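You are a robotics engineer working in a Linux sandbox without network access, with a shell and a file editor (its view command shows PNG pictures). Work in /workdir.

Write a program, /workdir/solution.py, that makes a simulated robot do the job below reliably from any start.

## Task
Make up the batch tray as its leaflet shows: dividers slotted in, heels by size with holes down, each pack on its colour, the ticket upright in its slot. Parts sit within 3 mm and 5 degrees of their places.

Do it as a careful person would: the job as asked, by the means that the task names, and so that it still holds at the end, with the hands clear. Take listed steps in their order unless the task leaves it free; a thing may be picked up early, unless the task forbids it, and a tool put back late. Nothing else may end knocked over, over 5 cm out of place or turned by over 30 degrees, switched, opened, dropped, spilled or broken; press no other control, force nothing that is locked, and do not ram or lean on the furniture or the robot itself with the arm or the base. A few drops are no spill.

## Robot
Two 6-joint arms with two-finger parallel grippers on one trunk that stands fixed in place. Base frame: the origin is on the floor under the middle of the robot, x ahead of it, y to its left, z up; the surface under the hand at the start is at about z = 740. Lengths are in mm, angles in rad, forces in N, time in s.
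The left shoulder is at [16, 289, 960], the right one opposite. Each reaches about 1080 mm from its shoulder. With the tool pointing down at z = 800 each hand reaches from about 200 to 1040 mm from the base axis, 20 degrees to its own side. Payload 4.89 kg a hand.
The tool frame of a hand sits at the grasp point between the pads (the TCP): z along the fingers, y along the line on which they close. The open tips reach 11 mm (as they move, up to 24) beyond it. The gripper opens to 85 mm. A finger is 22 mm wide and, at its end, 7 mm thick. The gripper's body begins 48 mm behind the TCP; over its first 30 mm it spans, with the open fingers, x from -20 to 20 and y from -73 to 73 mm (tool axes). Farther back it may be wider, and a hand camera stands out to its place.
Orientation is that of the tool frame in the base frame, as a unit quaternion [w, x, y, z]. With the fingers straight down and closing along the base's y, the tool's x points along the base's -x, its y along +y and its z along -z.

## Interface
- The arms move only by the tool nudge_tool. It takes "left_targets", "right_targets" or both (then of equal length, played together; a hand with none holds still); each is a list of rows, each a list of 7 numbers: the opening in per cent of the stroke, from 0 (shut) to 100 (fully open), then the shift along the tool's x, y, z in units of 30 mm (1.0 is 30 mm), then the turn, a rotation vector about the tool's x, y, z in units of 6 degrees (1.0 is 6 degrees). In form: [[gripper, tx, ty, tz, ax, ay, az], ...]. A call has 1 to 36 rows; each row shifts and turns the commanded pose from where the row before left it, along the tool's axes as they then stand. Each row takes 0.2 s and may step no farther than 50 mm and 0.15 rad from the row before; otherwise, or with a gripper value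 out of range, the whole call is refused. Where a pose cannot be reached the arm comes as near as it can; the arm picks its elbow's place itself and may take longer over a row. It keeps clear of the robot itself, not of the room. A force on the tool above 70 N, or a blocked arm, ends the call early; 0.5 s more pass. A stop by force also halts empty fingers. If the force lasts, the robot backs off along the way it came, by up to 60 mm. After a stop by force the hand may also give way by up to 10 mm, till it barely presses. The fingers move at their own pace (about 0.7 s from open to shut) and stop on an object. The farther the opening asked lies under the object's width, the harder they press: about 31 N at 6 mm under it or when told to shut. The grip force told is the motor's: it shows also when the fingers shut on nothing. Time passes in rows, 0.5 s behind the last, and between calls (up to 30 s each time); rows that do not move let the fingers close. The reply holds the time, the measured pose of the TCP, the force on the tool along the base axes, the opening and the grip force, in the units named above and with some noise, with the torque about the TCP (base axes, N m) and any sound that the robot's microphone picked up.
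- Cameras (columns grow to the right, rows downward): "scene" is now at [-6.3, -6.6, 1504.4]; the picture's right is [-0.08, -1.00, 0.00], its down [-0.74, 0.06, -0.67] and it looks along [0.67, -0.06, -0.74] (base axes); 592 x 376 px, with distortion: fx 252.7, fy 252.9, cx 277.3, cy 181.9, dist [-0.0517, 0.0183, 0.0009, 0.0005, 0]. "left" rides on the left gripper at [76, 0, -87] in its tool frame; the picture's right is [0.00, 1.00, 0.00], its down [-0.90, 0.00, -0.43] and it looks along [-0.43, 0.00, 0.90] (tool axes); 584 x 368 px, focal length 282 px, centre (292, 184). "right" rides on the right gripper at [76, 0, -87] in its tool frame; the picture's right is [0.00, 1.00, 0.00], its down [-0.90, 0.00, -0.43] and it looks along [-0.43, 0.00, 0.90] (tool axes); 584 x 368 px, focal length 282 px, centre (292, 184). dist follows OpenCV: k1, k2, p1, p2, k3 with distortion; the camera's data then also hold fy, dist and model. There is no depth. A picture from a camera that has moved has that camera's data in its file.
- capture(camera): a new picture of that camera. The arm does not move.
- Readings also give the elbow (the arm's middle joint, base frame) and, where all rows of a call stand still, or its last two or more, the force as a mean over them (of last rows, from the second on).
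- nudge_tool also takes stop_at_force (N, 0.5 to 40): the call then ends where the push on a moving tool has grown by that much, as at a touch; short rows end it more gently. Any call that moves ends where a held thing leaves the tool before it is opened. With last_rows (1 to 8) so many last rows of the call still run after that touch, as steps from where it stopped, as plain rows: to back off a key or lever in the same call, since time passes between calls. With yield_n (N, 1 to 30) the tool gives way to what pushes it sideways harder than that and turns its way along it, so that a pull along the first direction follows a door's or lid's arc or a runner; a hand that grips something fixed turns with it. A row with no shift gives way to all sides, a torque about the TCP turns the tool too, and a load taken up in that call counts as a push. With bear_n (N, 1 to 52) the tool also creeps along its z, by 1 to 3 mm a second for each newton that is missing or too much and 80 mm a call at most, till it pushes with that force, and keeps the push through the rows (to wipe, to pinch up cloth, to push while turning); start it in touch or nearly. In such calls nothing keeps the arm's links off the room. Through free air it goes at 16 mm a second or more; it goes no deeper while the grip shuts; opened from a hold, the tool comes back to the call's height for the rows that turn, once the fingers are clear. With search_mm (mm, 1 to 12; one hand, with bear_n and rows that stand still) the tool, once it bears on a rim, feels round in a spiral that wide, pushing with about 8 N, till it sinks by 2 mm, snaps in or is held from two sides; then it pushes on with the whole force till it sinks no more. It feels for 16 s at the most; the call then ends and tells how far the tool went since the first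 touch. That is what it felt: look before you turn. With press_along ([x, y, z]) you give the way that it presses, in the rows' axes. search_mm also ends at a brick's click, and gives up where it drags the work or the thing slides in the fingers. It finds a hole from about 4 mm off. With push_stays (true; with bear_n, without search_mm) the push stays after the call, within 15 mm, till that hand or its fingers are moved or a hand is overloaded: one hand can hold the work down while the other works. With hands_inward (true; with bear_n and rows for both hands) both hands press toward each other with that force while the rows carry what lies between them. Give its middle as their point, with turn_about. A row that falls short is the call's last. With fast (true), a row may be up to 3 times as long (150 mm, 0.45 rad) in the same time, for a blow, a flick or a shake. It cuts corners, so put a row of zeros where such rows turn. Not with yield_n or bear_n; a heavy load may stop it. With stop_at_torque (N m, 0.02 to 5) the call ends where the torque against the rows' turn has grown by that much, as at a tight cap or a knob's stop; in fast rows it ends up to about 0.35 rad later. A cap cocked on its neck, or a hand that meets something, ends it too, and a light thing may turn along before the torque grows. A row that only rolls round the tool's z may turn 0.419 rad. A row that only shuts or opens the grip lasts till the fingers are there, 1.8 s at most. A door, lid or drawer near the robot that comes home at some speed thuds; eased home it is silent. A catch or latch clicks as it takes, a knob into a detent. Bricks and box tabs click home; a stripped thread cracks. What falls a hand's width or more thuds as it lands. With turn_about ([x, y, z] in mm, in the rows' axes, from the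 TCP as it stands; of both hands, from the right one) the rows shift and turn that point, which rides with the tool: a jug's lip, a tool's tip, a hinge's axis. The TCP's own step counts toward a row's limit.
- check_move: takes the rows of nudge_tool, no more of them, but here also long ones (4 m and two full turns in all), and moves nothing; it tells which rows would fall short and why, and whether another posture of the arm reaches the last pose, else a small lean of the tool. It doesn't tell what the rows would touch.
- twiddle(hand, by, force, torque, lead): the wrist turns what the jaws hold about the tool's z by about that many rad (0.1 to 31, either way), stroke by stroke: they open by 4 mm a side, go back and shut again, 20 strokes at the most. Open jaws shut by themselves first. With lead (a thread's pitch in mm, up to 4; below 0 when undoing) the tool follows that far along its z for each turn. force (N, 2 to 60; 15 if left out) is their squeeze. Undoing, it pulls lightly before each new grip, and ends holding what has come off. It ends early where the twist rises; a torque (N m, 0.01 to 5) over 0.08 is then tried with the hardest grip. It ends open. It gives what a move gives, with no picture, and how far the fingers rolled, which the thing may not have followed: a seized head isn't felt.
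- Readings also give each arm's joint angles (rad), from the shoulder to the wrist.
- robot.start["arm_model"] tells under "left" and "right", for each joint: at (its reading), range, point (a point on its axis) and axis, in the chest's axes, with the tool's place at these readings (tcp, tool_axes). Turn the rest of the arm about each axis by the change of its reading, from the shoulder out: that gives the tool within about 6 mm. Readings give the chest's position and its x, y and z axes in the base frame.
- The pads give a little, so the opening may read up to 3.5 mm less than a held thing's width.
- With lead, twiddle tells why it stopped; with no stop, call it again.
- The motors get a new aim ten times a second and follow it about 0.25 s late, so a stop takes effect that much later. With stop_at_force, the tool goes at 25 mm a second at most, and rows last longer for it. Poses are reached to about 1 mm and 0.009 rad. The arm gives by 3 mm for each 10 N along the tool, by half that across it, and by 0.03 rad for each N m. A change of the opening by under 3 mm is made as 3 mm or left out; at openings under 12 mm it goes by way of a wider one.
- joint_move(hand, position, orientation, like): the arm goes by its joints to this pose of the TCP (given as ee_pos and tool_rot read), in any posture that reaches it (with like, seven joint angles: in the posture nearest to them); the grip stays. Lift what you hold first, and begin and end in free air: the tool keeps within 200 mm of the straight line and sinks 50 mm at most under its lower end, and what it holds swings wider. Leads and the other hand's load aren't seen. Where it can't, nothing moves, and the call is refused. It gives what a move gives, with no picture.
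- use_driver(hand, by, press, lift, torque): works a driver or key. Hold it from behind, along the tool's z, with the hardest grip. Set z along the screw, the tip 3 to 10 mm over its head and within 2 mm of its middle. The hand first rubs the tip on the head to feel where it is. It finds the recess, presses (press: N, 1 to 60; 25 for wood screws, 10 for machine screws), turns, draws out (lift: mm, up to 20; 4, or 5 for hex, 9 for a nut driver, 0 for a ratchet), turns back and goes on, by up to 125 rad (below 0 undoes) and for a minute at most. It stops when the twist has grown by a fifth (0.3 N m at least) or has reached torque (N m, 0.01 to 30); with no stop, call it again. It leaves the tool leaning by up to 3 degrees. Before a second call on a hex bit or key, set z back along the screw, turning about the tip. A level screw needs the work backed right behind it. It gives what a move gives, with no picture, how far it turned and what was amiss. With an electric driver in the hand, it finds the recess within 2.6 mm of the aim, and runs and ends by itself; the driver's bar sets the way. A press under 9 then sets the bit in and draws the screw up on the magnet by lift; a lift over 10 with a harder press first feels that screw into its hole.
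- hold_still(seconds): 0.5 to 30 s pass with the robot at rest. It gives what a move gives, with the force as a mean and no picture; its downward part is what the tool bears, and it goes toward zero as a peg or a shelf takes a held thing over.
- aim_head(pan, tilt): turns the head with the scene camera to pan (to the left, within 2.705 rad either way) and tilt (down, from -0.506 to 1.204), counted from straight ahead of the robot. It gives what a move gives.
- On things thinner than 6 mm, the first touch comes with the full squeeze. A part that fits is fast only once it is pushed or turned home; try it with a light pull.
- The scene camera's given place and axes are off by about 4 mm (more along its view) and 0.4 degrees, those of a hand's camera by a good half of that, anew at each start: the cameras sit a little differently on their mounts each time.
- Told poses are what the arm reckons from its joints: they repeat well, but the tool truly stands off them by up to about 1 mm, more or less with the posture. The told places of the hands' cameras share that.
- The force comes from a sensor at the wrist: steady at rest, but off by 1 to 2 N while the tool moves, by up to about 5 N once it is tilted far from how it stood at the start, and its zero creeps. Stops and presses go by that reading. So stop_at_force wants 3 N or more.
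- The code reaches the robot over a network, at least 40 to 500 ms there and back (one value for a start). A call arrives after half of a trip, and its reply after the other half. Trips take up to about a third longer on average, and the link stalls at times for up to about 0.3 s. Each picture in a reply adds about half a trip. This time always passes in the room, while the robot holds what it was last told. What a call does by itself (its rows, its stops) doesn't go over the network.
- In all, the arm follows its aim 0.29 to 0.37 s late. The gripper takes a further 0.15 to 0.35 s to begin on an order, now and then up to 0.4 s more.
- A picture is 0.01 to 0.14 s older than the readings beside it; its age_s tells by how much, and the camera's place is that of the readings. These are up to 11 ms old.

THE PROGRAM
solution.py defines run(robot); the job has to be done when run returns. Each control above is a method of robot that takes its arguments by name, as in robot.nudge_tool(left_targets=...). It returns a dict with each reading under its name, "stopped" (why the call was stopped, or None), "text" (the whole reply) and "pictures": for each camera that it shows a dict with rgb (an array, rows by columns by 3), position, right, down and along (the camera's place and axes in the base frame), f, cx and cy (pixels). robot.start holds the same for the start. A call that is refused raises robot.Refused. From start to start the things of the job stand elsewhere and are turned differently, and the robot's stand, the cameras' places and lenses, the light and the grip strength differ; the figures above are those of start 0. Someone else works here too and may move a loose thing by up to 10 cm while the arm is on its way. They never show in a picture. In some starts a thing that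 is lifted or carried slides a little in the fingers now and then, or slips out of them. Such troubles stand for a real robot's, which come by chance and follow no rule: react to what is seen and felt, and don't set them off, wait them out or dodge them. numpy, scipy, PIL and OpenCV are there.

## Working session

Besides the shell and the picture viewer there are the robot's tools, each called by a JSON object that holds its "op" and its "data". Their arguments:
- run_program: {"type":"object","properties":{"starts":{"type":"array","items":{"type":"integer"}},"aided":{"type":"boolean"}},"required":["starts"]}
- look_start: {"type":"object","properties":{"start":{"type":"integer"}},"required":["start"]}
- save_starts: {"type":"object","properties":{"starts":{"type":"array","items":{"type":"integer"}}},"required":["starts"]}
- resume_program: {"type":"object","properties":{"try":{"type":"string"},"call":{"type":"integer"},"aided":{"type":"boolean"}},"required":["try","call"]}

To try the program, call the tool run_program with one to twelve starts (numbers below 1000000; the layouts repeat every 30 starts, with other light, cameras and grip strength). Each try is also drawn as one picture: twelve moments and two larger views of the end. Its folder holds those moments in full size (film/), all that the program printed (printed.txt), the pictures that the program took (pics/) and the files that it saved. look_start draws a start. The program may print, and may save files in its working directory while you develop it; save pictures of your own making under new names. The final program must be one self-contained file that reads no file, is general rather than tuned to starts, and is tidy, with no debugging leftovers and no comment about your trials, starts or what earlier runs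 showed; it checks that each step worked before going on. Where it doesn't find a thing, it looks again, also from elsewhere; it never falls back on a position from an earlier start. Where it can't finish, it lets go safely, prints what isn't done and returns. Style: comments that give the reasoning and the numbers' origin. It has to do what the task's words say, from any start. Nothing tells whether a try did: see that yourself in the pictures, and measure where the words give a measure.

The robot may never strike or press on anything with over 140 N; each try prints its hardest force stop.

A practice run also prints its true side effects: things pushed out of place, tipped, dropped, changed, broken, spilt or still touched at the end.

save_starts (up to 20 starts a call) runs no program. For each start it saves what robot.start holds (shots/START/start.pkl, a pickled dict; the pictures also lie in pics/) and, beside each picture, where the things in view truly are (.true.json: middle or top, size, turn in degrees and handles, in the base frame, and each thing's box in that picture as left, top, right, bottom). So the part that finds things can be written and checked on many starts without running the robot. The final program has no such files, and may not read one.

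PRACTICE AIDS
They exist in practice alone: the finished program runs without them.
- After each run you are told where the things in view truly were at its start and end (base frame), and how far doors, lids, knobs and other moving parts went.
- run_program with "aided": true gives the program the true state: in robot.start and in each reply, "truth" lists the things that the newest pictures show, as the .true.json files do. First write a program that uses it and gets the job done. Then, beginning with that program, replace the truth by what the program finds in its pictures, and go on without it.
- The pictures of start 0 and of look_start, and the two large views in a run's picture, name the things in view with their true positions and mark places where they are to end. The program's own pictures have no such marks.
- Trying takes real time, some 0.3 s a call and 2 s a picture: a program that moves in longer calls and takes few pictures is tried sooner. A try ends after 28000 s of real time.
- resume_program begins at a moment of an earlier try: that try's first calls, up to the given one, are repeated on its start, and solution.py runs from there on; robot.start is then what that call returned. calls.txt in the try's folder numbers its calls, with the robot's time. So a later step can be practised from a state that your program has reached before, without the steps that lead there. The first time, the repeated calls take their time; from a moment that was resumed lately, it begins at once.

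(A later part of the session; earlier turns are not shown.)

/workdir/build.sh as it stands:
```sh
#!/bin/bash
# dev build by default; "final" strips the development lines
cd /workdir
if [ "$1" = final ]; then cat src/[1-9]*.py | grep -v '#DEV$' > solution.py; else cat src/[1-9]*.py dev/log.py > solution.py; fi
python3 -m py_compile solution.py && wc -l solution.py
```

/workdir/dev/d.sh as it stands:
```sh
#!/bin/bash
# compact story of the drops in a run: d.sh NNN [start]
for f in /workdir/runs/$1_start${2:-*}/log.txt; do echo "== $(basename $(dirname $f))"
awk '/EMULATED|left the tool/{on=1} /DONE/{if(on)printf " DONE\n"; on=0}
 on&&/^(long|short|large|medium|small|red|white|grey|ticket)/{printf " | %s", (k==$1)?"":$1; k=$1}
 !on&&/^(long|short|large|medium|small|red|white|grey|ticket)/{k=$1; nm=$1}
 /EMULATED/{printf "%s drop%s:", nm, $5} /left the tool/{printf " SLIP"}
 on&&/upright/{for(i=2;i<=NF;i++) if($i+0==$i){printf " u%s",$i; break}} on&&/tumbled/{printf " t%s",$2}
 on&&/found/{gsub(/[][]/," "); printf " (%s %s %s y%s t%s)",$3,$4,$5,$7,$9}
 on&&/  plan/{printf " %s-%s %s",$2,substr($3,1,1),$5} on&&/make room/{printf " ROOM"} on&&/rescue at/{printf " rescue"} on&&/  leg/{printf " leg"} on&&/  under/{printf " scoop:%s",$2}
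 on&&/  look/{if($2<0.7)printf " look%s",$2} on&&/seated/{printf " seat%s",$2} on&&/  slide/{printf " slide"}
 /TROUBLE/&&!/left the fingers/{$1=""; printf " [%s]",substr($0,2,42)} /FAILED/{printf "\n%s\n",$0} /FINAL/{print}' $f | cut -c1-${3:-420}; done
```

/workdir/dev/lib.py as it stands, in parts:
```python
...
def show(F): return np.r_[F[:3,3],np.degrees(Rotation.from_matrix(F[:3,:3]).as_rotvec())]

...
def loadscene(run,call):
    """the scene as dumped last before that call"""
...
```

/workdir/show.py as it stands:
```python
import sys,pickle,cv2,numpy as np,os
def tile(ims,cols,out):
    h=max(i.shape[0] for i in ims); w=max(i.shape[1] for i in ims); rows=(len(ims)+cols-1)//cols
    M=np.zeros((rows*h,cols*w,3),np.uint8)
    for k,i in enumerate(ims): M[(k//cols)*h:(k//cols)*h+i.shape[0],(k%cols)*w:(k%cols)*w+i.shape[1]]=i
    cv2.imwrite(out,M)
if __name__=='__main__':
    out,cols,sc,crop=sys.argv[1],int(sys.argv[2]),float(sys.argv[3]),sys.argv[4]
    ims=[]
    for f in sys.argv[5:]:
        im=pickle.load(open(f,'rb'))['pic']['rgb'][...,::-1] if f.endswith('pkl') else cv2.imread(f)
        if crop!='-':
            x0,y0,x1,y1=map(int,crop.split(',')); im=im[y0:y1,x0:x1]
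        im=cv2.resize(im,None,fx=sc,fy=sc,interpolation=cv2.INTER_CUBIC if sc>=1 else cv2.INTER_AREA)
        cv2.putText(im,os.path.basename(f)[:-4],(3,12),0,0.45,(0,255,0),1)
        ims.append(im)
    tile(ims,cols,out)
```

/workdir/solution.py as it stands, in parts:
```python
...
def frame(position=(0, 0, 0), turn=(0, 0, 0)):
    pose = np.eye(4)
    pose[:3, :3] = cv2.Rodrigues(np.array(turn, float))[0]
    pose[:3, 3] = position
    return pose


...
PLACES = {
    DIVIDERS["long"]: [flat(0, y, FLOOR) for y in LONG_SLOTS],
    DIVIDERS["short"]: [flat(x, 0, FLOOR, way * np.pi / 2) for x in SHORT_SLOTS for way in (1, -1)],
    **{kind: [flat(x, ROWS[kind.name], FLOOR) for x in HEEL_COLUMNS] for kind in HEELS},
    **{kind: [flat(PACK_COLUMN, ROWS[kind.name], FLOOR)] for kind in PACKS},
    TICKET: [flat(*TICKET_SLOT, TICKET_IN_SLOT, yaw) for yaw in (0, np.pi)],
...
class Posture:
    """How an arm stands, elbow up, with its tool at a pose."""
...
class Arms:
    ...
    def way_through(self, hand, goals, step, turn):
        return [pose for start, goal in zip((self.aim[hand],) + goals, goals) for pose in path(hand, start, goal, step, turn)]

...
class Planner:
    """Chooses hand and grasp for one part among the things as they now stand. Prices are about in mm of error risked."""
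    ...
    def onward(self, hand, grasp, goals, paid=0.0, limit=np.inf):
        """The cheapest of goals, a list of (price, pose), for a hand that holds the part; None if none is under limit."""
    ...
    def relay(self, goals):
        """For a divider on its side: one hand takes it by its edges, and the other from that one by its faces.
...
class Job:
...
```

```bash
cd /workdir && dev/d.sh 023
```

```text
== 023_start135
long drop8: u0.65 t0.98 (0.8 0.4 1.5 y0.5 t90) |  Relay-r 14.0 [the left hand did not get where it should] u0.7 t0.98 (-0.1 0.4 1.6 y0.3 t90) |  Relay-r 14.1 [the left hand did not get where it should] u0.7 t0.97 (0.3 0.5 1.6 y0.4 t90) |  Relay-r 14.1 [the left hand did not get where it should] u0.71 t0.98 (0.1 0.5 1.7 y0.5 t90) |  Relay-r 14.0 [the left hand did not get where it should] u0.72 t0.98 (0.1 0.2 1.4 y0.3
long drop11: u0.33 t0.82 (0.1 -1.4 0.1 y0.3 t0) |  Plan-l 5.1 seat-0.4 DONE
short drop5: u0.25 t0.96 (1.3 -0. -0.9 y-0.3 t0) |  Plan-r 4.9 seat0.9 DONE
short drop7: u0.53 t0.94 (-0.4 0.5 1. y-179.8 t0) |  Plan-r 4.5 seat-0.9 DONE
FINAL [] [0.8 0.6 0.9 0.2]
== 023_start136
long drop0: u0.84 (0. 1. 0. y-0.1 t0) |  Plan-l 4.9 seat-0.1 DONE
long drop1: u0.61 t0.95 (-0.2 -2.2 0.8 y0.1 t59) |  [there is no way to take the long divider] u0.63 t0.82 (0.1 -2.1 1. y0.1 t59) |  [there is no way to take the long divider] u0.64 t0.82 (-0.6 -2.7 1. y0.1 t59) |  [there is no way to take the long divider] u0.54 t0.81 (-0.2 -2.9 1.1 y0.1 t59) |  [there is no way to take the long divider] u0.63 t0.81 (-0. -2.7 0.8 y0.1 t59) |  [there is no way to take the long divide
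FAILED the long divider would not go into its place
== 023_start137
long drop3: u0.61 t0.87 (0.4 1. 0.4 y-0.3 t59) |  [there is no way to take the long divider] u0.64 t0.85 (0.4 1.4 0.2 y-0.3 t59) |  [there is no way to take the long divider] u0.66 t0.84 (0.5 1.3 0.2 y-0.3 t59) |  [there is no way to take the long divider] u0.66 t0.84 (0.4 1.2 0.3 y-0.3 t59) |  [there is no way to take the long divider] u0.65 t0.84 (0.4 1.8 -0. y-0.3 t59) |  [there is no way to take the long divider]
FAILED the long divider would not go into its place
== 023_start138
long drop0: u0.88 (-0.5 -0.2 0. y0.4 t0) |  Plan-l 4.8 seat-0.1 DONE
long drop3: u0.57 t0.98 (0.6 -0.2 -0.1 y-0.3 t90) |  Relay-r 19.1 seat0.7 DONE
short drop5: u0.3 t0.97 (0.1 -0.6 0.1 y179.7 t90) |  Relay-l 19.0 seat0.7 DONE
short drop7: u0.38 t0.9 (0.2 0.8 0.4 y0.1 t0) |  Plan-l 4.6 seat-0.8 DONE
FINAL [] [0.3 0.2 0.2 0.1]
== 023_start139
long drop3: u0.58 t0.93 (-0.5 -0.6 -0.2 y0.3 t90) |  Relay-l 14.4 seat0.1 DONE
long drop5: u0.62 t0.74 (0.5 -2.6 1.7 y0.4 t0) |  Plan-l 5.2 seat-0.7 DONE
short drop4: u0.31 t0.98 (-0.3 0.6 0. y0.0 t90) |  Relay-l 18.9 seat0.1 DONE
short drop0: u0.99 (-0.2 -0.6 0. y-179.7 t0) |  Plan-l 4.6 seat-0.5 DONE
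FINAL [] [0.2 0.3 0.7 0.3]
```

```bash
cd /workdir && grep -v picture runs/023_start135/log.txt | awk '/EMULATED/{f=1} f' | sed -n '6,14p;50,62p' | cut -c1-260; sed -n '36,50p' runs/023_start135/calls.txt | cut -c1-200
```

```text
  found TRUE-est [0.8 0.4 1.5] yaw 0.5 tilt 90
long divider t=86.4 at [786.43 121.96 769.6  -80.98  34.84 -37.12] off [-172.78   70.86   23.6   -83.55  -24.92   26.79]
  plan Relay right price 14.0 grasp 4.3 to [ -81.75 -116.33  182.22   75.36]
  look 0.99 [-0.26 -0.41 -0.01] TRUE-est [1.  0.8 0.1] yaw 0.5 tilt 90
  grip 22.1 of 22.0 opening 39 [0.3, 0.2, -0.2]
  carry lifts [0 0 0 0 0 0 0 0 0 0 0 0 0 0 0 0]
TROUBLE the left hand did not get where it should
  #46 t=139.9 stopped: stopped in row 28 (right hand): the force on the tool changed by as much as was asked; the commanded pose now lies on the row's line, as far along as the tool got []
  upright long divider 0.7 [769.05 152.47 746.     0.     0.    -2.07]
  look 0.98 [ 0.15 -0.2  -0.03] TRUE-est [-0.1  0.3  1. ] yaw 0.3 tilt 100
  tray 0.98 [ 0.48 -0.8   0.18]
  grip 22.1 of 22.0 opening 39 [0.0, -0.5, -0.1]
  carry lifts [0 0 0 0 0 0 0 0 0 0 0 0 0 0 0 0 0 0 0 0 0 0 0 0 0 0 0 0 0 0 0]
  relay False [-0.89 -0.15  0.49 -0.06 -0.07  0.13]
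  carry lifts [0 0 0 0 0 0 0 0 0 0 0 0 0 0 0 0 0 0 0 0 0 0 0 0 0]
  held TRUE-est [0.1 0.4 1.1] yaw -0.1 tilt 0
  tray 0.99 [-0.44  1.27 -0.04]
  end in 0.9 [0.3, -0.1, 0.8]
  at wall False 2.2 [-0.2, 2.2, 0.6]
  level False [-0.1, -0.3, 0.6] [0.04, 0.0, -0.01]
  #138 t=456.6 stopped: stopped in row 12 (right hand): the force on the tool changed by as much as was asked; the commanded pose now lies on the row's line, as far along as the tool got []
  seated -0.9 [0.2, 0.0, 0.3]
36 86.4 s capture
37 112.8 s nudge_tool
38 117.5 s nudge_tool
39 117.5 s capture
40 119.0 s nudge_tool
41 123.2 s nudge_tool
42 125.5 s nudge_tool
43 126.9 s nudge_tool
44 128.5 s nudge_tool
45 133.9 s nudge_tool
46 139.9 s nudge_tool
47 141.4 s nudge_tool
48 143.0 s nudge_tool
49 144.6 s nudge_tool
50 149.1 s nudge_tool
```

```bash
cd /workdir && python3 - <<'E'
exec(open('dev/lib.py').read())
r='runs/023_start135'; sc,part,mounts=loadscene(r,37)
P=Planner(sc,part); goals=[(0,sc.tray@pl) for pl in PLACES[part.kind][:1]]
R=P.relay(goals); print(R.hand,R.price,show(R.goal))
a=R.goal@R.grasp.hold; b=R.goal@R.onward.grasp.hold
print('first',show(a),a[:3,2],a[:3,0]); print('second',show(b),b[:3,2],b[:3,0])
for h,t in ((R.hand,a),(R.onward.hand,b@frame((0,0,-100))),(R.onward.hand,b)):
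    p=Posture(h,t); print(h,'radius %.0f stretch %.0f roll %.2f heading %.2f'%(p.radius,p.stretch,p.roll,p.heading))
os.system('./build.sh')
open('solution.py','a').write(f'''
B=np.array({b.tolist()})
def run(robot):
    job=Job(robot); arms=job.arms; h="left"
    for back in (100,60,0):
        goal=B@frame((0,0,-back))
        rows=arms.rows(h,arms.way_through(h,(goal,),45.0,0.14))
        print(back,len(rows),robot.check_move(left_targets=rows)["text"][:600])
''')
E
```

```text
2132 solution.py
right 14.045827479055525 [580.    -7.78 922.22 -45.     0.     0.  ]
first [643.76 -13.6  943.6    0.   166.3   68.88] [ 0.    0.71 -0.71] [-1.  0. -0.]
second [568.    14.42 944.42  -0.   166.3  -68.88] [ 0.   -0.71 -0.71] [-1. -0. -0.]
right radius 629 stretch 535 roll -0.24 heading 0.17
left radius 534 stretch 472 roll 0.08 heading -0.06
left radius 559 stretch 466 roll 0.27 heading -0.19
```

{"op": "resume_program", "data": {"try": "023_start135", "call": 44}}

```text
start 135: the program ran to its end; ended at 129 s after 3 calls; force stops 0; side effects: bt long0 is still touched; picture: runs/024_start135/film.png
truly, at the start (base frame, mm): wooden batch tray middle [717.0, -66.0, 754.0], turned -80.0 degrees; small bare heel middle [604.0, -464.0, 748.0], turned 86.0 degrees; small bare heel middle [925.0, 359.0, 748.0], turned 95.0 degrees; banded pack of grey covers middle [665.0, -379.0, 751.0], turned 177.0 degrees; medium bare heel middle [605.0, 241.0, 749.0], turned 89.0 degrees; medium bare heel middle [677.0, -512.0, 749.0], turned -49.0 degrees; banded pack of white covers middle [1006.0, -334.0, 751.0], turned -30.0 degrees; large bare heel middle [863.0, -510.0, 751.0], turned -104.0 degrees; large bare heel middle [718.0, 403.0, 751.0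], turned 147.0 degrees; banded pack of red covers middle [801.0, -374.0, 751.0], turned 67.0 degrees; long divider middle [816.0, 242.0, 757.0], turned -2.0 degrees; short divider middle [814.0, 182.0, 757.0], turned -2.0 degrees; long divider middle [815.0, 212.0, 757.0], turned -2.0 degrees; short divider middle [813.0, 152.0, 757.0], turned -2.0 degrees; yellow batch ticket middle [929.0, 5.0, 775.0], turned -88.0 degrees; feed plate middle [710.0, -610.0, 761.0], turned 0.0 degrees
truly, at the end (base frame, mm): wooden batch tray middle [717.0, -66.0, 754.0], turned -80.0 degrees; small bare heel middle [604.0, -464.0, 748.0], turned 86.0 degrees; small bare heel middle [925.0, 359.0, 748.0], turned 95.0 degrees; medium bare heel middle [605.0, 241.0, 749.0], turned 89.0 degrees; medium bare heel middle [677.0, -512.0, 749.0], turned -49.0 degrees; banded pack of white covers middle [1006.0, -334.0, 751.0], turned -30.0 degrees; large bare heel middle [863.0, -510.0, 751.0], turned -104.0 degrees; large bare heel middle [718.0, 403.0, 751.0], turned 147.0 degrees; banded pack of red covers middle [801.0, -374.0, 751.0], turned 67.0 degrees; long divider middle [795.0, 129.0, 870.0], turned -46.0 degrees; short divider middle [814.0, 182.0, 757.0], turned -2.0 degrees; long divider middle [815.0, 212.0, 757.0], turned -2.0 degrees; short divider middle [813.0, 152.0, 757.0], turned -2.0 degrees; yellow batch ticket middle [931.0, 5.0, 775.0], turned -88.0 degrees; divider rack middle [815.0, 197.0, 747.0], turned -92.0 degrees; ticket stand middle [929.0, 5.0, 751.0], turned -88.0 degrees
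100 11 every row is in reach
60 11 every row is in reach
0 13 every row is in reach
```

```bash
cd /workdir && wc -l src/*.py dev/*.py dev/*.sh && cat build.sh && cat src/1_head.py src/2_shapes.py
```

```text
    77 src/1_head.py
   260 src/2_shapes.py
   322 src/3_vision.py
   174 src/4_arms.py
   252 src/5_scene.py
   388 src/6_plan.py
   623 src/7_job.py
    75 dev/base.py
    29 dev/drop.py
    15 dev/e1.py
    32 dev/e2.py
    32 dev/e3.py
    19 dev/e4.py
    12 dev/e5.py
    13 dev/e6.py
    16 dev/hand.py
    16 dev/hand0.py
    61 dev/lib.py
    36 dev/log.py
    13 dev/pic.py
     2 dev/sub.py
    23 dev/sum.py
    11 dev/x0.py
    12 dev/d.sh
     3 dev/s.sh
  2516 total
#!/bin/bash
# dev build by default; "final" strips the development lines
cd /workdir
if [ "$1" = final ]; then cat src/[1-9]*.py | grep -v '#DEV$' > solution.py; else cat src/[1-9]*.py dev/log.py > solution.py; fi
python3 -m py_compile solution.py && wc -l solution.py
"""Make up the batch tray: dividers, heels, packs and ticket, in the leaflet's order.

Every thing is found by fitting a model of its edges to pictures of the hand cameras. Each part
is looked at right before it is taken, measured again in the fingers right before it is put in,
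and checked once more where it lies. Lengths are in mm, angles in rad, forces in N; a pose is a
4 x 4 matrix in the base frame.
"""
import collections
import contextlib
import functools
import itertools

import cv2
import numpy as np
from scipy import ndimage, stats
from scipy.spatial.transform import Rotation

DEG = np.pi / 180
HANDS = ("left", "right")
SIDE = {"left": 1, "right": -1}
OTHER = {"left": "right", "right": "left"}


# ------------------------------------------------------------------------------------ poses

def frame(position=(0, 0, 0), turn=(0, 0, 0)):
    pose = np.eye(4)
    pose[:3, :3] = cv2.Rodrigues(np.array(turn, float))[0]
    pose[:3, 3] = position
    return pose


def flat(x, y, z, yaw=0.0):
    return frame((x, y, z), (0, 0, yaw))


def pitched(angle):
    return frame(turn=(0, angle, 0))


def raised(pose, height):
    return frame((0, 0, height)) @ pose


def inverse(pose):
    return np.linalg.inv(pose)


def apply(pose, points):
    return np.asarray(points, float) @ pose[:3, :3].T + pose[:3, 3]


def offset(a, b):
    """Shift and rotation vector that lead from pose a to pose b, in a's axes."""
    step = inverse(a) @ b
    return np.r_[step[:3, 3], Rotation.from_matrix(step[:3, :3]).as_rotvec()]


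def distance(a, b):
    return np.linalg.norm(a[:2, 3] - b[:2, 3])


def yaw_of(pose):
    return np.arctan2(pose[1, 0], pose[0, 0])


def is_level(pose):
    return pose[2, 2] > np.cos(0.5 * DEG)


def wrap(angle):
    return (angle + np.pi) % (2 * np.pi) - np.pi


def corners(xs, ys, zs):
    return np.array(list(itertools.product(xs, ys, zs)), float)


# ----------------------------------------------------------------------------------- shapes
# All sizes were measured on close pictures of the parts. The tray's frame lies on the bench under
# the middle of its inside: x along its length toward the packs, y toward the ticket's slot.
# A part's frame lies in the middle of its underside and is parallel to the tray's once it is in.

BENCH = 740.0                   # height of the bench top
FLOOR, RIM = 6.0, 28.0          # the tray's floor and the top of its walls, over the bench
INSIDE = (160.0, 117.0)         # half length and half width between the walls
WALL = 8.0
ROWS = {"large": 78.0, "medium": 0.0, "small": -78.0, "red": 78.0, "white": 0.0, "grey": -78.0}
HEEL_COLUMNS = (-119.0, -37.0)
PACK_COLUMN = 82.0
LONG_SLOTS, SHORT_SLOTS = (39.0, -39.0), (-78.0, 4.0)   # the long dividers are notched at SHORT_SLOTS
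TICKET_SLOT = (82.0, 132.0)

DIVIDER_LENGTH = {"long": 318.8, "short": 232.8}
DIVIDER_THICKNESS, DIVIDER_HEIGHT = 4.0, 22.0
NOTCH = [(-4.3, 0), (-2.4, 3.5), (-2.4, 11), (2.4, 11), (2.4, 3.5), (4.3, 0)]      # along the edge, depth
TICKET_SIZE = (66.0, 2.0, 55.0)
TICKET_IN_STAND, TICKET_IN_SLOT = 8.0, 12.0     # heights of its lower edge over the bench
RACK = (("short", -45.0), ("short", -15.0), ("long", 15.0), ("long", 45.0))     # across the rack
HEEL_SIZE = {"large": (60.0, 51.0, 17.2), "medium": (53.0, 45.0, 14.9), "small": (46.0, 39.0, 12.3)}
HEEL_SLOPE = 0.158              # the top rises toward the round back; the third size is its middle
HEEL_WIDEST = 0.103             # so many lengths behind the middle
PACK_HEIGHT = 21.5
# The top cover is 0.85 mm larger all round than the printed patch, and lies a little askew on its stack.
TOP_COVER = {"red": (1.0, 0.2, 0.35 * DEG), "white": (-0.3, -1.0, 0.55 * DEG), "grey": (1.1, 0.6, -1.5 * DEG)}

# Right halves of the coloured patches, from the hollow side to the bulging side.
PACK_HALF = {
    "red": [(0, -12.1), (8, -12.5), (19.4, -14.2), (51.3, -22.6), (57, -23.5), (59.2, -22.8),
            (63, -19.1), (68.3, -15.5), (70.5, -12), (71.5, -7.5), (70.3, -3.9), (66.7, -0.9),
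            (55, 6.7), (38.5, 15.4), (30.5, 18.6), (20.5, 21.7), (8, 23.7), (0, 24.2)],
    "white": [(0, -12.2), (6, -12.3), (15.4, -13.7), (27.8, -16.7), (49, -23), (53.3, -23.5),
              (54.8, -22.9), (58, -18.6), (64, -15.1), (66.3, -10.5), (67, -5), (62.9, -1.1), (55, 4.8),
              (45.3, 10.8), (36.3, 15.5), (28.1, 18.9), (19.1, 21.9), (9.4, 23.7), (0, 24.1)],
    "grey": [(0, -12.2), (5.3, -12.3), (15.9, -14.1), (44.8, -22.8), (48.7, -23.1), (52.7, -18.6),
             (58.9, -15.3), (61.3, -11), (62.1, -5.5), (58.6, -1.6), (50.8, 4.6), (42.9, 10),
             (30.6, 16.8), (17.5, 21.4), (9.6, 23.1), (0, 23.7)],
}

# The letters printed in the heels' cells, clockwise, so that the bright floor is on the left.
LETTER = {
    "large": [(8.8, -11.2), (-7.8, -11.2), (-7.8, 11.3), (-3.5, 11.3), (-3.5, -7.5), (8.8, -7.5)],
    "medium": [(-9.7, -9.1), (-9.7, 9.5), (-4.5, 9.5), (-0.1, -4), (4.3, 9.5), (9.4, 9.5), (9.4, -9.1),
               (6.2, -9.1), (6.2, 4.8), (1.2, -9.1), (-1.2, -9.1), (-6.5, 4.8), (-6.5, -9.1)],
    "small": [(-6.3, -10.2), (-9, -7.8), (-9.7, -5.4), (-6, -4.8), (-3.3, -7.6), (0.9, -8.1),
              (3.9, -7.3), (5.2, -4.6), (2.9, -2.1), (-4.2, -0.3), (-7.5, 1.5), (-8.9, 4.7),
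              (-8.2, 8.5), (-5.5, 10.7), (-1.9, 11.6), (3.7, 11.3), (6.4, 10.2), (8.3, 6.8),
              (4.9, 5.9), (2.6, 8.2), (-1.2, 8.7), (-3.8, 7.8), (-4.8, 5.4), (-2.9, 3.2), (4.4, 1.4),
              (7.7, -0.3), (9.4, -4.5), (8.6, -7.9), (6, -10.2), (2.9, -11.2), (-2.8, -11.2)],
}

# What an edge looks like: brighter on its left, an outline that may step either way, or a thin
# dark line. ABSENT marks where a BRIGHT_LEFT edge must not go on: in a notch or past an end.
BRIGHT_LEFT, OUTLINE, LINE, ABSENT = range(4)


def heel_outline(size):
    """Anticlockwise: a flat front, nearly straight flanks and half an ellipse for the back."""
    length, width, _ = HEEL_SIZE[size]
    arc = np.linspace(-np.pi / 2, np.pi / 2, 25)
    back = np.c_[length * (HEEL_WIDEST + (0.5 - HEEL_WIDEST) * np.cos(arc)), width / 2 * np.sin(arc)]
    return np.r_[[(-length / 2, -0.465 * width)], back, [(-length / 2, 0.465 * width)]]


def pack_outline(colour):
    half = np.array(PACK_HALF[colour], float)
    return np.r_[half, half[-2:0:-1] * (-1, 1)]


def grown(outline, margin):
    side = np.roll(outline, -1, 0) - outline
    after = side[:, ::-1] * (1, -1) / np.linalg.norm(side, axis=1)[:, None]
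    before = np.roll(after, 1, 0)
    return outline + margin * (before + after) / (1 + np.sum(before * after, 1))[:, None]


def rectangle(half_x, half_y):
    return np.array([(-half_x, -half_y), (half_x, -half_y), (half_x, half_y), (-half_x, half_y)])


def at_height(outline, z):
    outline = np.asarray(outline, float)
    return np.c_[outline, np.broadcast_to(z, len(outline))]


def along(path, spacing):
    """Points at about that spacing along a path, and its direction at each."""
    steps = np.diff(path, axis=0)
    lengths = np.linalg.norm(steps, axis=1)
    starts = np.r_[0, np.cumsum(lengths)]
    count = max(1, round(starts[-1] / spacing))
    stations = (np.arange(count) + 0.5) * starts[-1] / count
    piece = np.searchsorted(starts, stations) - 1
    tangents = steps[piece] / lengths[piece, None]
    return path[piece] + tangents * (stations - starts[piece])[:, None], tangents


class Model:
    """Points along a thing's edges, and boxes of its own that can hide them, in its frame."""

    def __init__(self):
        self.points, self.tangents = np.zeros((0, 3)), np.zeros((0, 3))
        self.kinds = np.zeros(0, int)
        self.boxes = []

    def trace(self, path, kind, spacing=2.0, closed=True):
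        path = np.array(path, float)
        points, tangents = along(np.r_[path, path[:1]] if closed else path, spacing)
        self.points, self.tangents = np.r_[self.points, points], np.r_[self.tangents, tangents]
        self.kinds = np.r_[self.kinds, np.full(len(points), kind)]
        return self

    def join(self, other, pose):
        self.points = np.r_[self.points, apply(pose, other.points)]
        self.tangents = np.r_[self.tangents, other.tangents @ pose[:3, :3].T]
        self.kinds = np.r_[self.kinds, other.kinds]
        return self

    def block(self, points, margin):
        """Hide what lies behind the box round these points. Edges on its top stay in view."""
        self.boxes.append((points.min(0) - (margin, margin, -0.05), points.max(0) + (margin, margin, -0.05)))
        return self

    def in_sight(self, eye):
        clear = np.ones(len(self.points), bool)
        ray = eye - self.points + 1e-9
        for low, high in self.boxes:
            a, b = (low - self.points) / ray, (high - self.points) / ray
            enter, leave = np.minimum(a, b).max(1), np.maximum(a, b).min(1)
            # A box behind the point does not hide it, but the point is then no part of an outline.
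            clear &= (enter > leave) | ((leave < 0) & (self.kinds != OUTLINE))
        return clear


class Kind:
    """A kind of part: its footprint, its height and the edges that show when it is the right way up."""

    def __init__(self, name, family, outline, height, model, rest=0.0):
        self.name, self.family, self.outline, self.height, self.upright = name, family, outline, height, model
        self.rest = rest        # height of its underside over the bench before it is taken
        self.faces = {}         # of a plate, the edges that show when its side +y or -y is up
        self.half_length = outline[:, 0].max()
        ring = along(np.r_[outline, outline[:1]], 6.0)[0]
        self.body = np.concatenate([at_height(ring, z) for z in np.linspace(0, height, 4)])
        self.middle = frame((0, 0, height / 2))

    def model(self, pose):
        # From 25 degrees on, a plate's face shows more of itself than its thin top.
        return self.faces[np.sign(pose[2, 1])] if self.faces and abs(pose[2, 1]) > 0.42 else self.upright

    def straightened(self, pose):
        """Upright, with its top where it was."""
        return flat(*apply(pose, (0, 0, self.height))[:2], pose[2, 3], yaw_of(pose))

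    def __str__(self):
        return f"{self.name} {self.family}".strip()


def face_models(profile, thickness, kind):
    """Both faces of a plate from their (x, z) outline, which runs anticlockwise as seen from -y."""
    x, z = np.array(profile, float).T
    return {side: Model().trace(np.c_[x, np.full(len(x), side * thickness / 2), z][::-side], kind) for side in (1, -1)}


def trace_bar(model, pose, start, end, kind, spacing=3.0):
    """Both edges of a divider's bright top, from start to end along it."""
    for way in (1, -1):
        edge = [(x, -way * DIVIDER_THICKNESS / 2, DIVIDER_HEIGHT) for x in (start, end)[::way]]
        model.trace(apply(pose, edge), kind, spacing, closed=False)


def divider_kind(name):
    half, height = DIVIDER_LENGTH[name] / 2, DIVIDER_HEIGHT
    upper, lower = (SHORT_SLOTS, ()) if name == "long" else ((), LONG_SLOTS[::-1])
    mouths = [x + side * NOTCH[-1][0] for x in upper for side in (-1, 1)]
    stops = [-half] + mouths + [half]
    top = Model()
    for start, end in zip(stops[::2], stops[1::2]):
        trace_bar(top, frame(), start, end, BRIGHT_LEFT)
    for start, end in zip(mouths[::2], mouths[1::2]):
        trace_bar(top, frame(), start + 1.5, end - 1.5, ABSENT, 1.0)
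    for way in (1, -1):
        top.trace([(way * half, way * y, height) for y in (-1.2, 1.2)], BRIGHT_LEFT, 0.4, closed=False)
        trace_bar(top, frame(), way * (half + 22) - 18, way * (half + 22) + 18, ABSENT)
    kind = Kind(name, "divider", rectangle(half, DIVIDER_THICKNESS / 2), height, top, rest=6.0)
    kind.faces = face_models(
        [(-half, 0)] + [(x + dx, depth) for x in lower for dx, depth in NOTCH] + [(half, 0), (half, height)]
        + [(x - dx, height - depth) for x in upper[::-1] for dx, depth in NOTCH] + [(-half, height)],
        DIVIDER_THICKNESS, BRIGHT_LEFT)
    return kind


def heel_kind(size):
    outline = heel_outline(size)
    top = at_height(outline, HEEL_SIZE[size][2] + HEEL_SLOPE * outline[:, 0])
    return Kind(size, "heel", outline, top[:, 2].max(), Model().trace(top, BRIGHT_LEFT))


def pack_kind(colour):
    outline = grown(pack_outline(colour), 0.85)
    x, y, yaw = TOP_COVER[colour]
    top = apply(flat(x, y, 0, yaw), at_height(outline, PACK_HEIGHT))
    return Kind(colour, "pack", outline, PACK_HEIGHT, Model().trace(top, BRIGHT_LEFT))


def ticket_kind():
    length, thickness, height = TICKET_SIZE
    x, y = length / 2, thickness / 2
    standing, hidden = Model(), RIM - TICKET_IN_SLOT        # by its stand or its slot
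    for side in (1, -1):
        standing.trace([(-x, side * y, hidden), (-x, side * y, height), (x, side * y, height), (x, side * y, hidden)],
                       OUTLINE, closed=False)
        # All that shows of its ends from straight above.
        standing.trace([(side * x, -0.5, height), (side * x, 0.5, height)], OUTLINE, 0.2, closed=False)
    standing.block(corners((-x, x), (-y, y), (0, height)), -0.05)
    kind = Kind("", "ticket", rectangle(x, y), height, standing, rest=TICKET_IN_STAND)
    kind.faces = face_models([(-x, 0), (x, 0), (x, height), (-x, height)], thickness, OUTLINE)
    return kind


DIVIDERS = {name: divider_kind(name) for name in DIVIDER_LENGTH}
HEELS = [heel_kind(size) for size in HEEL_SIZE]
PACKS = [pack_kind(colour) for colour in PACK_HALF]
TICKET = ticket_kind()
# The ticket when it has fallen on a face, with its top toward -y, and the ticket's own frame in that one.
CARD_OUTLINE = rectangle(TICKET_SIZE[0] / 2, TICKET_SIZE[2] / 2)
CARD = Kind("fallen", "ticket", CARD_OUTLINE, TICKET_SIZE[1], Model().trace(at_height(CARD_OUTLINE, TICKET_SIZE[1]), OUTLINE))
TICKET_ON_CARD = frame((0, TICKET_SIZE[2] / 2, TICKET_SIZE[1] / 2), (np.pi / 2, 0, 0))

# The places in the tray's frame, in the leaflet's order. A plate that is the same at both ends may stand either way round.
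PLACES = {
    DIVIDERS["long"]: [flat(0, y, FLOOR) for y in LONG_SLOTS],
    DIVIDERS["short"]: [flat(x, 0, FLOOR, way * np.pi / 2) for x in SHORT_SLOTS for way in (1, -1)],
    **{kind: [flat(x, ROWS[kind.name], FLOOR) for x in HEEL_COLUMNS] for kind in HEELS},
    **{kind: [flat(PACK_COLUMN, ROWS[kind.name], FLOOR)] for kind in PACKS},
    TICKET: [flat(*TICKET_SLOT, TICKET_IN_SLOT, yaw) for yaw in (0, np.pi)],
}


def tray_model(contents=()):
    """The prints on the tray's floor and the tops of its dividers; contents are (kind, pose in the tray)."""
    model, z = Model(), FLOOR + 0.3
    for size, x in itertools.product(HEEL_SIZE, HEEL_COLUMNS):
        model.trace(at_height(heel_outline(size) + (x, ROWS[size]), z), LINE, 4)
        model.trace(at_height(np.add(LETTER[size], (x, ROWS[size])), z), BRIGHT_LEFT, 3)
    for colour in PACK_HALF:
        model.trace(at_height(pack_outline(colour) + (PACK_COLUMN + 0.2, ROWS[colour]), z), OUTLINE, 4)
    x, y = INSIDE
    for way in (1, -1):
        model.block(corners((way * x, way * (x + WALL)), (-y, y), (FLOOR, RIM)), 1.5)
        model.block(corners((-x, x), (way * y, way * (y + WALL)), (FLOOR, RIM)), 1.5)
    for kind, pose in contents:
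        model.block(apply(pose, kind.body), 1.5)
        if kind.family == "divider" and is_level(pose):
            half = kind.half_length - 8        # short of the ribs
            trace_bar(model, pose, -half, half, BRIGHT_LEFT, 6.0)
    return model
```

```bash
cd /workdir && cat src/4_arms.py
```

```text
# ------------------------------------------------------------------------------------- arms

STROKE = 85.0
DOWN = frame(turn=(0, np.pi, 0))        # fingers down, the camera toward -x
CAMERA_IN_TOOL = np.array([76.0, 0.0, -87.9])
CAMERA_TILT = 25.5 * DEG
# From robot.start["arm_model"]: where each arm's first axis stands, its two long links, how far the
# wrist lies to the side of them and ahead of them, and the length from the wrist to the TCP.
ARM_BASE = (60.0, 420.0, 960.0)
UPPER_ARM, FOREARM = 425.0, 392.0
WRIST_ASIDE, WRIST_AHEAD, TOOL_LENGTH = 134.0, 100.0, 242.0
ROLL_LIMIT = 3.054


class Trouble(Exception):
    """A step did not work."""


class Dropped(Trouble):
    def __init__(self, point):
        super().__init__("the part has left the fingers")
        self.point = point


class Posture:
    """How an arm stands, elbow up, with its tool at a pose."""

    def __init__(self, hand, pose):
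        base, axis = np.multiply(ARM_BASE, (1, SIDE[hand], 1)), pose[:3, 2]
        wrist = pose[:3, 3] - TOOL_LENGTH * axis
        self.radius = np.linalg.norm((wrist - base)[:2])
        self.heading = (np.arctan2(*(wrist - base)[1::-1])
                        + SIDE[hand] * np.arcsin(min(1.0, WRIST_ASIDE / self.radius)))
        aside = np.array([-np.sin(self.heading), np.cos(self.heading), 0])
        ahead = np.cross(axis, aside)
        ahead /= np.linalg.norm(ahead)
        knuckle = wrist - WRIST_AHEAD * ahead
        forearm_end = knuckle + SIDE[hand] * WRIST_ASIDE * aside
        self.stretch = np.linalg.norm(forearm_end - base)
        self.roll = np.arctan2(np.cross(ahead, pose[:3, 0]) @ axis, -ahead @ pose[:3, 0])
        line = (forearm_end - base) / self.stretch
        along = (UPPER_ARM ** 2 - FOREARM ** 2 + self.stretch ** 2) / (2 * self.stretch)
        elbow = base + along * line + np.sqrt(max(0, UPPER_ARM ** 2 - along ** 2)) * np.cross(line, aside)
        hand_points = apply(pose, [(0, 0, 0), (0, 0, -80), (0, 0, -160), CAMERA_IN_TOOL])
        self.skeleton = np.r_[hand_points, [wrist, knuckle], np.linspace(forearm_end, elbow, 5)]

    def possible(self, spare=0.0):
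        """With a little in hand at full stretch and at the wrist's stop, and not folded onto itself."""
        return (self.stretch < UPPER_ARM + FOREARM - 6 - spare and abs(self.roll) < ROLL_LIMIT - 0.06
                and self.radius > 280)


def lean_and_yaw(pose):
    """A tool's turn as a yaw about the vertical, followed by a lean about a level axis."""
    axis = np.cross((0, 0, -1), pose[:3, 2])
    sine = np.linalg.norm(axis)
    lean = axis * np.arctan2(sine, -pose[2, 2]) / max(sine, 1e-9)
    return lean, yaw_of(frame(turn=-lean) @ pose @ DOWN)


def path(hand, start, goal, step, turn):
    """Poses along the straight line to goal. The yaw goes the way round that the wrist allows."""
    (lean0, yaw0), (lean1, yaw1) = lean_and_yaw(start), lean_and_yaw(goal)
    a, b = Posture(hand, start), Posture(hand, goal)
    swing = b.roll - a.roll + b.heading - a.heading
    swing += wrap(yaw1 - yaw0 - swing)
    shift = goal[:3, 3] - start[:3, 3]
    count = int(max(np.linalg.norm(shift) / step, (abs(swing) + np.linalg.norm(lean1 - lean0)) / turn)) + 1
    return [frame(start[:3, 3] + t * shift, lean0 + t * (lean1 - lean0)) @ flat(0, 0, 0, yaw0 + t * swing) @ DOWN
            for t in np.arange(1, count + 1) / count]


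def camera_at(position, yaw, pitch):
    """The tool pose that puts the hand camera there, looking pitch ahead of straight down."""
    return flat(*position, yaw) @ pitched(CAMERA_TILT - pitch) @ DOWN @ frame(-CAMERA_IN_TOOL)


def camera_on(target, reach, yaw, slant):
    """Look at target from reach away, slant off the vertical. It shows above the fingers in the picture."""
    ray = np.array([np.sin(slant) * np.cos(yaw), np.sin(slant) * np.sin(yaw), -np.cos(slant)])
    return camera_at(target - reach * ray, yaw, slant + 10 * DEG)


class Arms:
    """Moves the hands to poses in the base frame and takes their pictures."""

    def __init__(self, robot):
        self.robot, self.reading = robot, robot.start
        self.aim = {hand: self.pose(hand) for hand in HANDS}    # where nudge_tool's next rows start from
        self.opening = {hand: STROKE for hand in HANDS}
        self.load = {hand: None for hand in HANDS}      # the width of what a hand holds
        self.mount = {hand: np.zeros(6) for hand in HANDS}

    def pose(self, hand):
        w, x, y, z = self.reading[f"{hand}_tool_rot"]
        return frame(self.reading[f"{hand}_ee_pos"], Rotation.from_quat([x, y, z, w]).as_rotvec())

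    def width(self, hand):
        return self.reading[f"{hand}_gripper_width"]

    def rows(self, hand, way):
        steps = [offset(a, b) / np.repeat([30, 6 * DEG], 3) for a, b in zip([self.aim[hand]] + way, way)]
        return [[100 * self.opening[hand] / STROKE] + step.tolist() for step in steps]

    def way_through(self, hand, goals, step, turn):
        return [pose for start, goal in zip((self.aim[hand],) + goals, goals) for pose in path(hand, start, goal, step, turn)]

    def reaches(self, hand, *goals):
        """Ask the robot, which also knows where an arm would meet the trunk."""
        rows = self.rows(hand, self.way_through(hand, goals, 150.0, 0.4))
        return "every row is in reach" in self.robot.check_move(**{f"{hand}_targets": rows})["text"]

    def play(self, poses, **options):
        """Run each hand through its list of poses. Returns why that was stopped, if it was."""
        count = max(map(len, poses.values()))
        rows = {hand: self.rows(hand, way + way[-1:] * (count - len(way))) for hand, way in poses.items()}
        for first in range(0, count, 36):
            try:
                self.reading = self.robot.nudge_tool(
                    **{f"{hand}_targets": rows[hand][first:first + 36] for hand in rows}, **options)
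            except self.robot.Refused as refusal:
                self.aim = {hand: self.pose(hand) for hand in HANDS}
                raise Trouble(f"a move was refused ({refusal})") from None
            if self.reading["stopped"]:
                break
        for hand, way in poses.items():
            # A pose is reached to about a millimetre, so a reading only pulls the reckoned aim part of
            # the way. After a stop, or where the arm fell short, the reading is all there is.
            miss = offset(way[-1], self.pose(hand))
            lost = (self.reading["stopped"] or "bear_n" in options
                    or np.linalg.norm(miss[:3]) > 4 or np.linalg.norm(miss[3:]) > 2 * DEG)
            miss *= 1.0 if lost else 0.0 if options else 0.3
            self.aim[hand] = way[-1] @ frame(miss[:3], miss[3:])
        for hand in HANDS:
            if self.load[hand] and not self.grips(hand, self.load[hand]):
                self.load[hand] = None
                raise Dropped(self.pose(hand)[:3, 3])
        return self.reading["stopped"]

    def grips(self, hand, width):
        """Empty fingers go on to the opening asked, 7 mm under the width; on a thing they stop at most 3.5 mm under it."""
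        stop = self.reading["stopped"] or ""
        return max(0.7, width - 5) < self.width(hand) < width + 3 and not ("left the tool" in stop and f"{hand} hand" in stop)

    def move(self, hand, *goals, step=45.0, turn=0.14, **options):
        return self.play({hand: self.way_through(hand, goals, step, turn)}, **options)

    def move_both(self, goals):
        return self.play({hand: path(hand, self.aim[hand], goal, 45.0, 0.14) for hand, goal in goals.items()})

    def grip(self, hand, opening):
        """Set the fingers and wait for them."""
        self.opening[hand] = float(np.clip(opening, 0, STROKE))
        self.play({hand: [self.aim[hand]] * 3})

    def shut_on(self, hand, width):
        """Grip a thing of that width with the full squeeze. Returns whether it is there."""
        self.grip(hand, width - 7)
        if self.grips(hand, width):
            self.load[hand] = self.width(hand)
        return bool(self.load[hand])

    def let_go(self, hand, margin):
        width, self.load[hand] = self.load[hand] or self.width(hand), None
        self.grip(hand, width + margin)

    def view(self, hand):
        view = View(hand, self.robot.capture(camera=hand)["pictures"][hand], self.mount[hand])
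        for other in HANDS:
            for body in finger_bodies(self.width(other)) + (HAND_BODIES if other != hand else []):
                view.hide(apply(self.pose(other), body))
        return view
```

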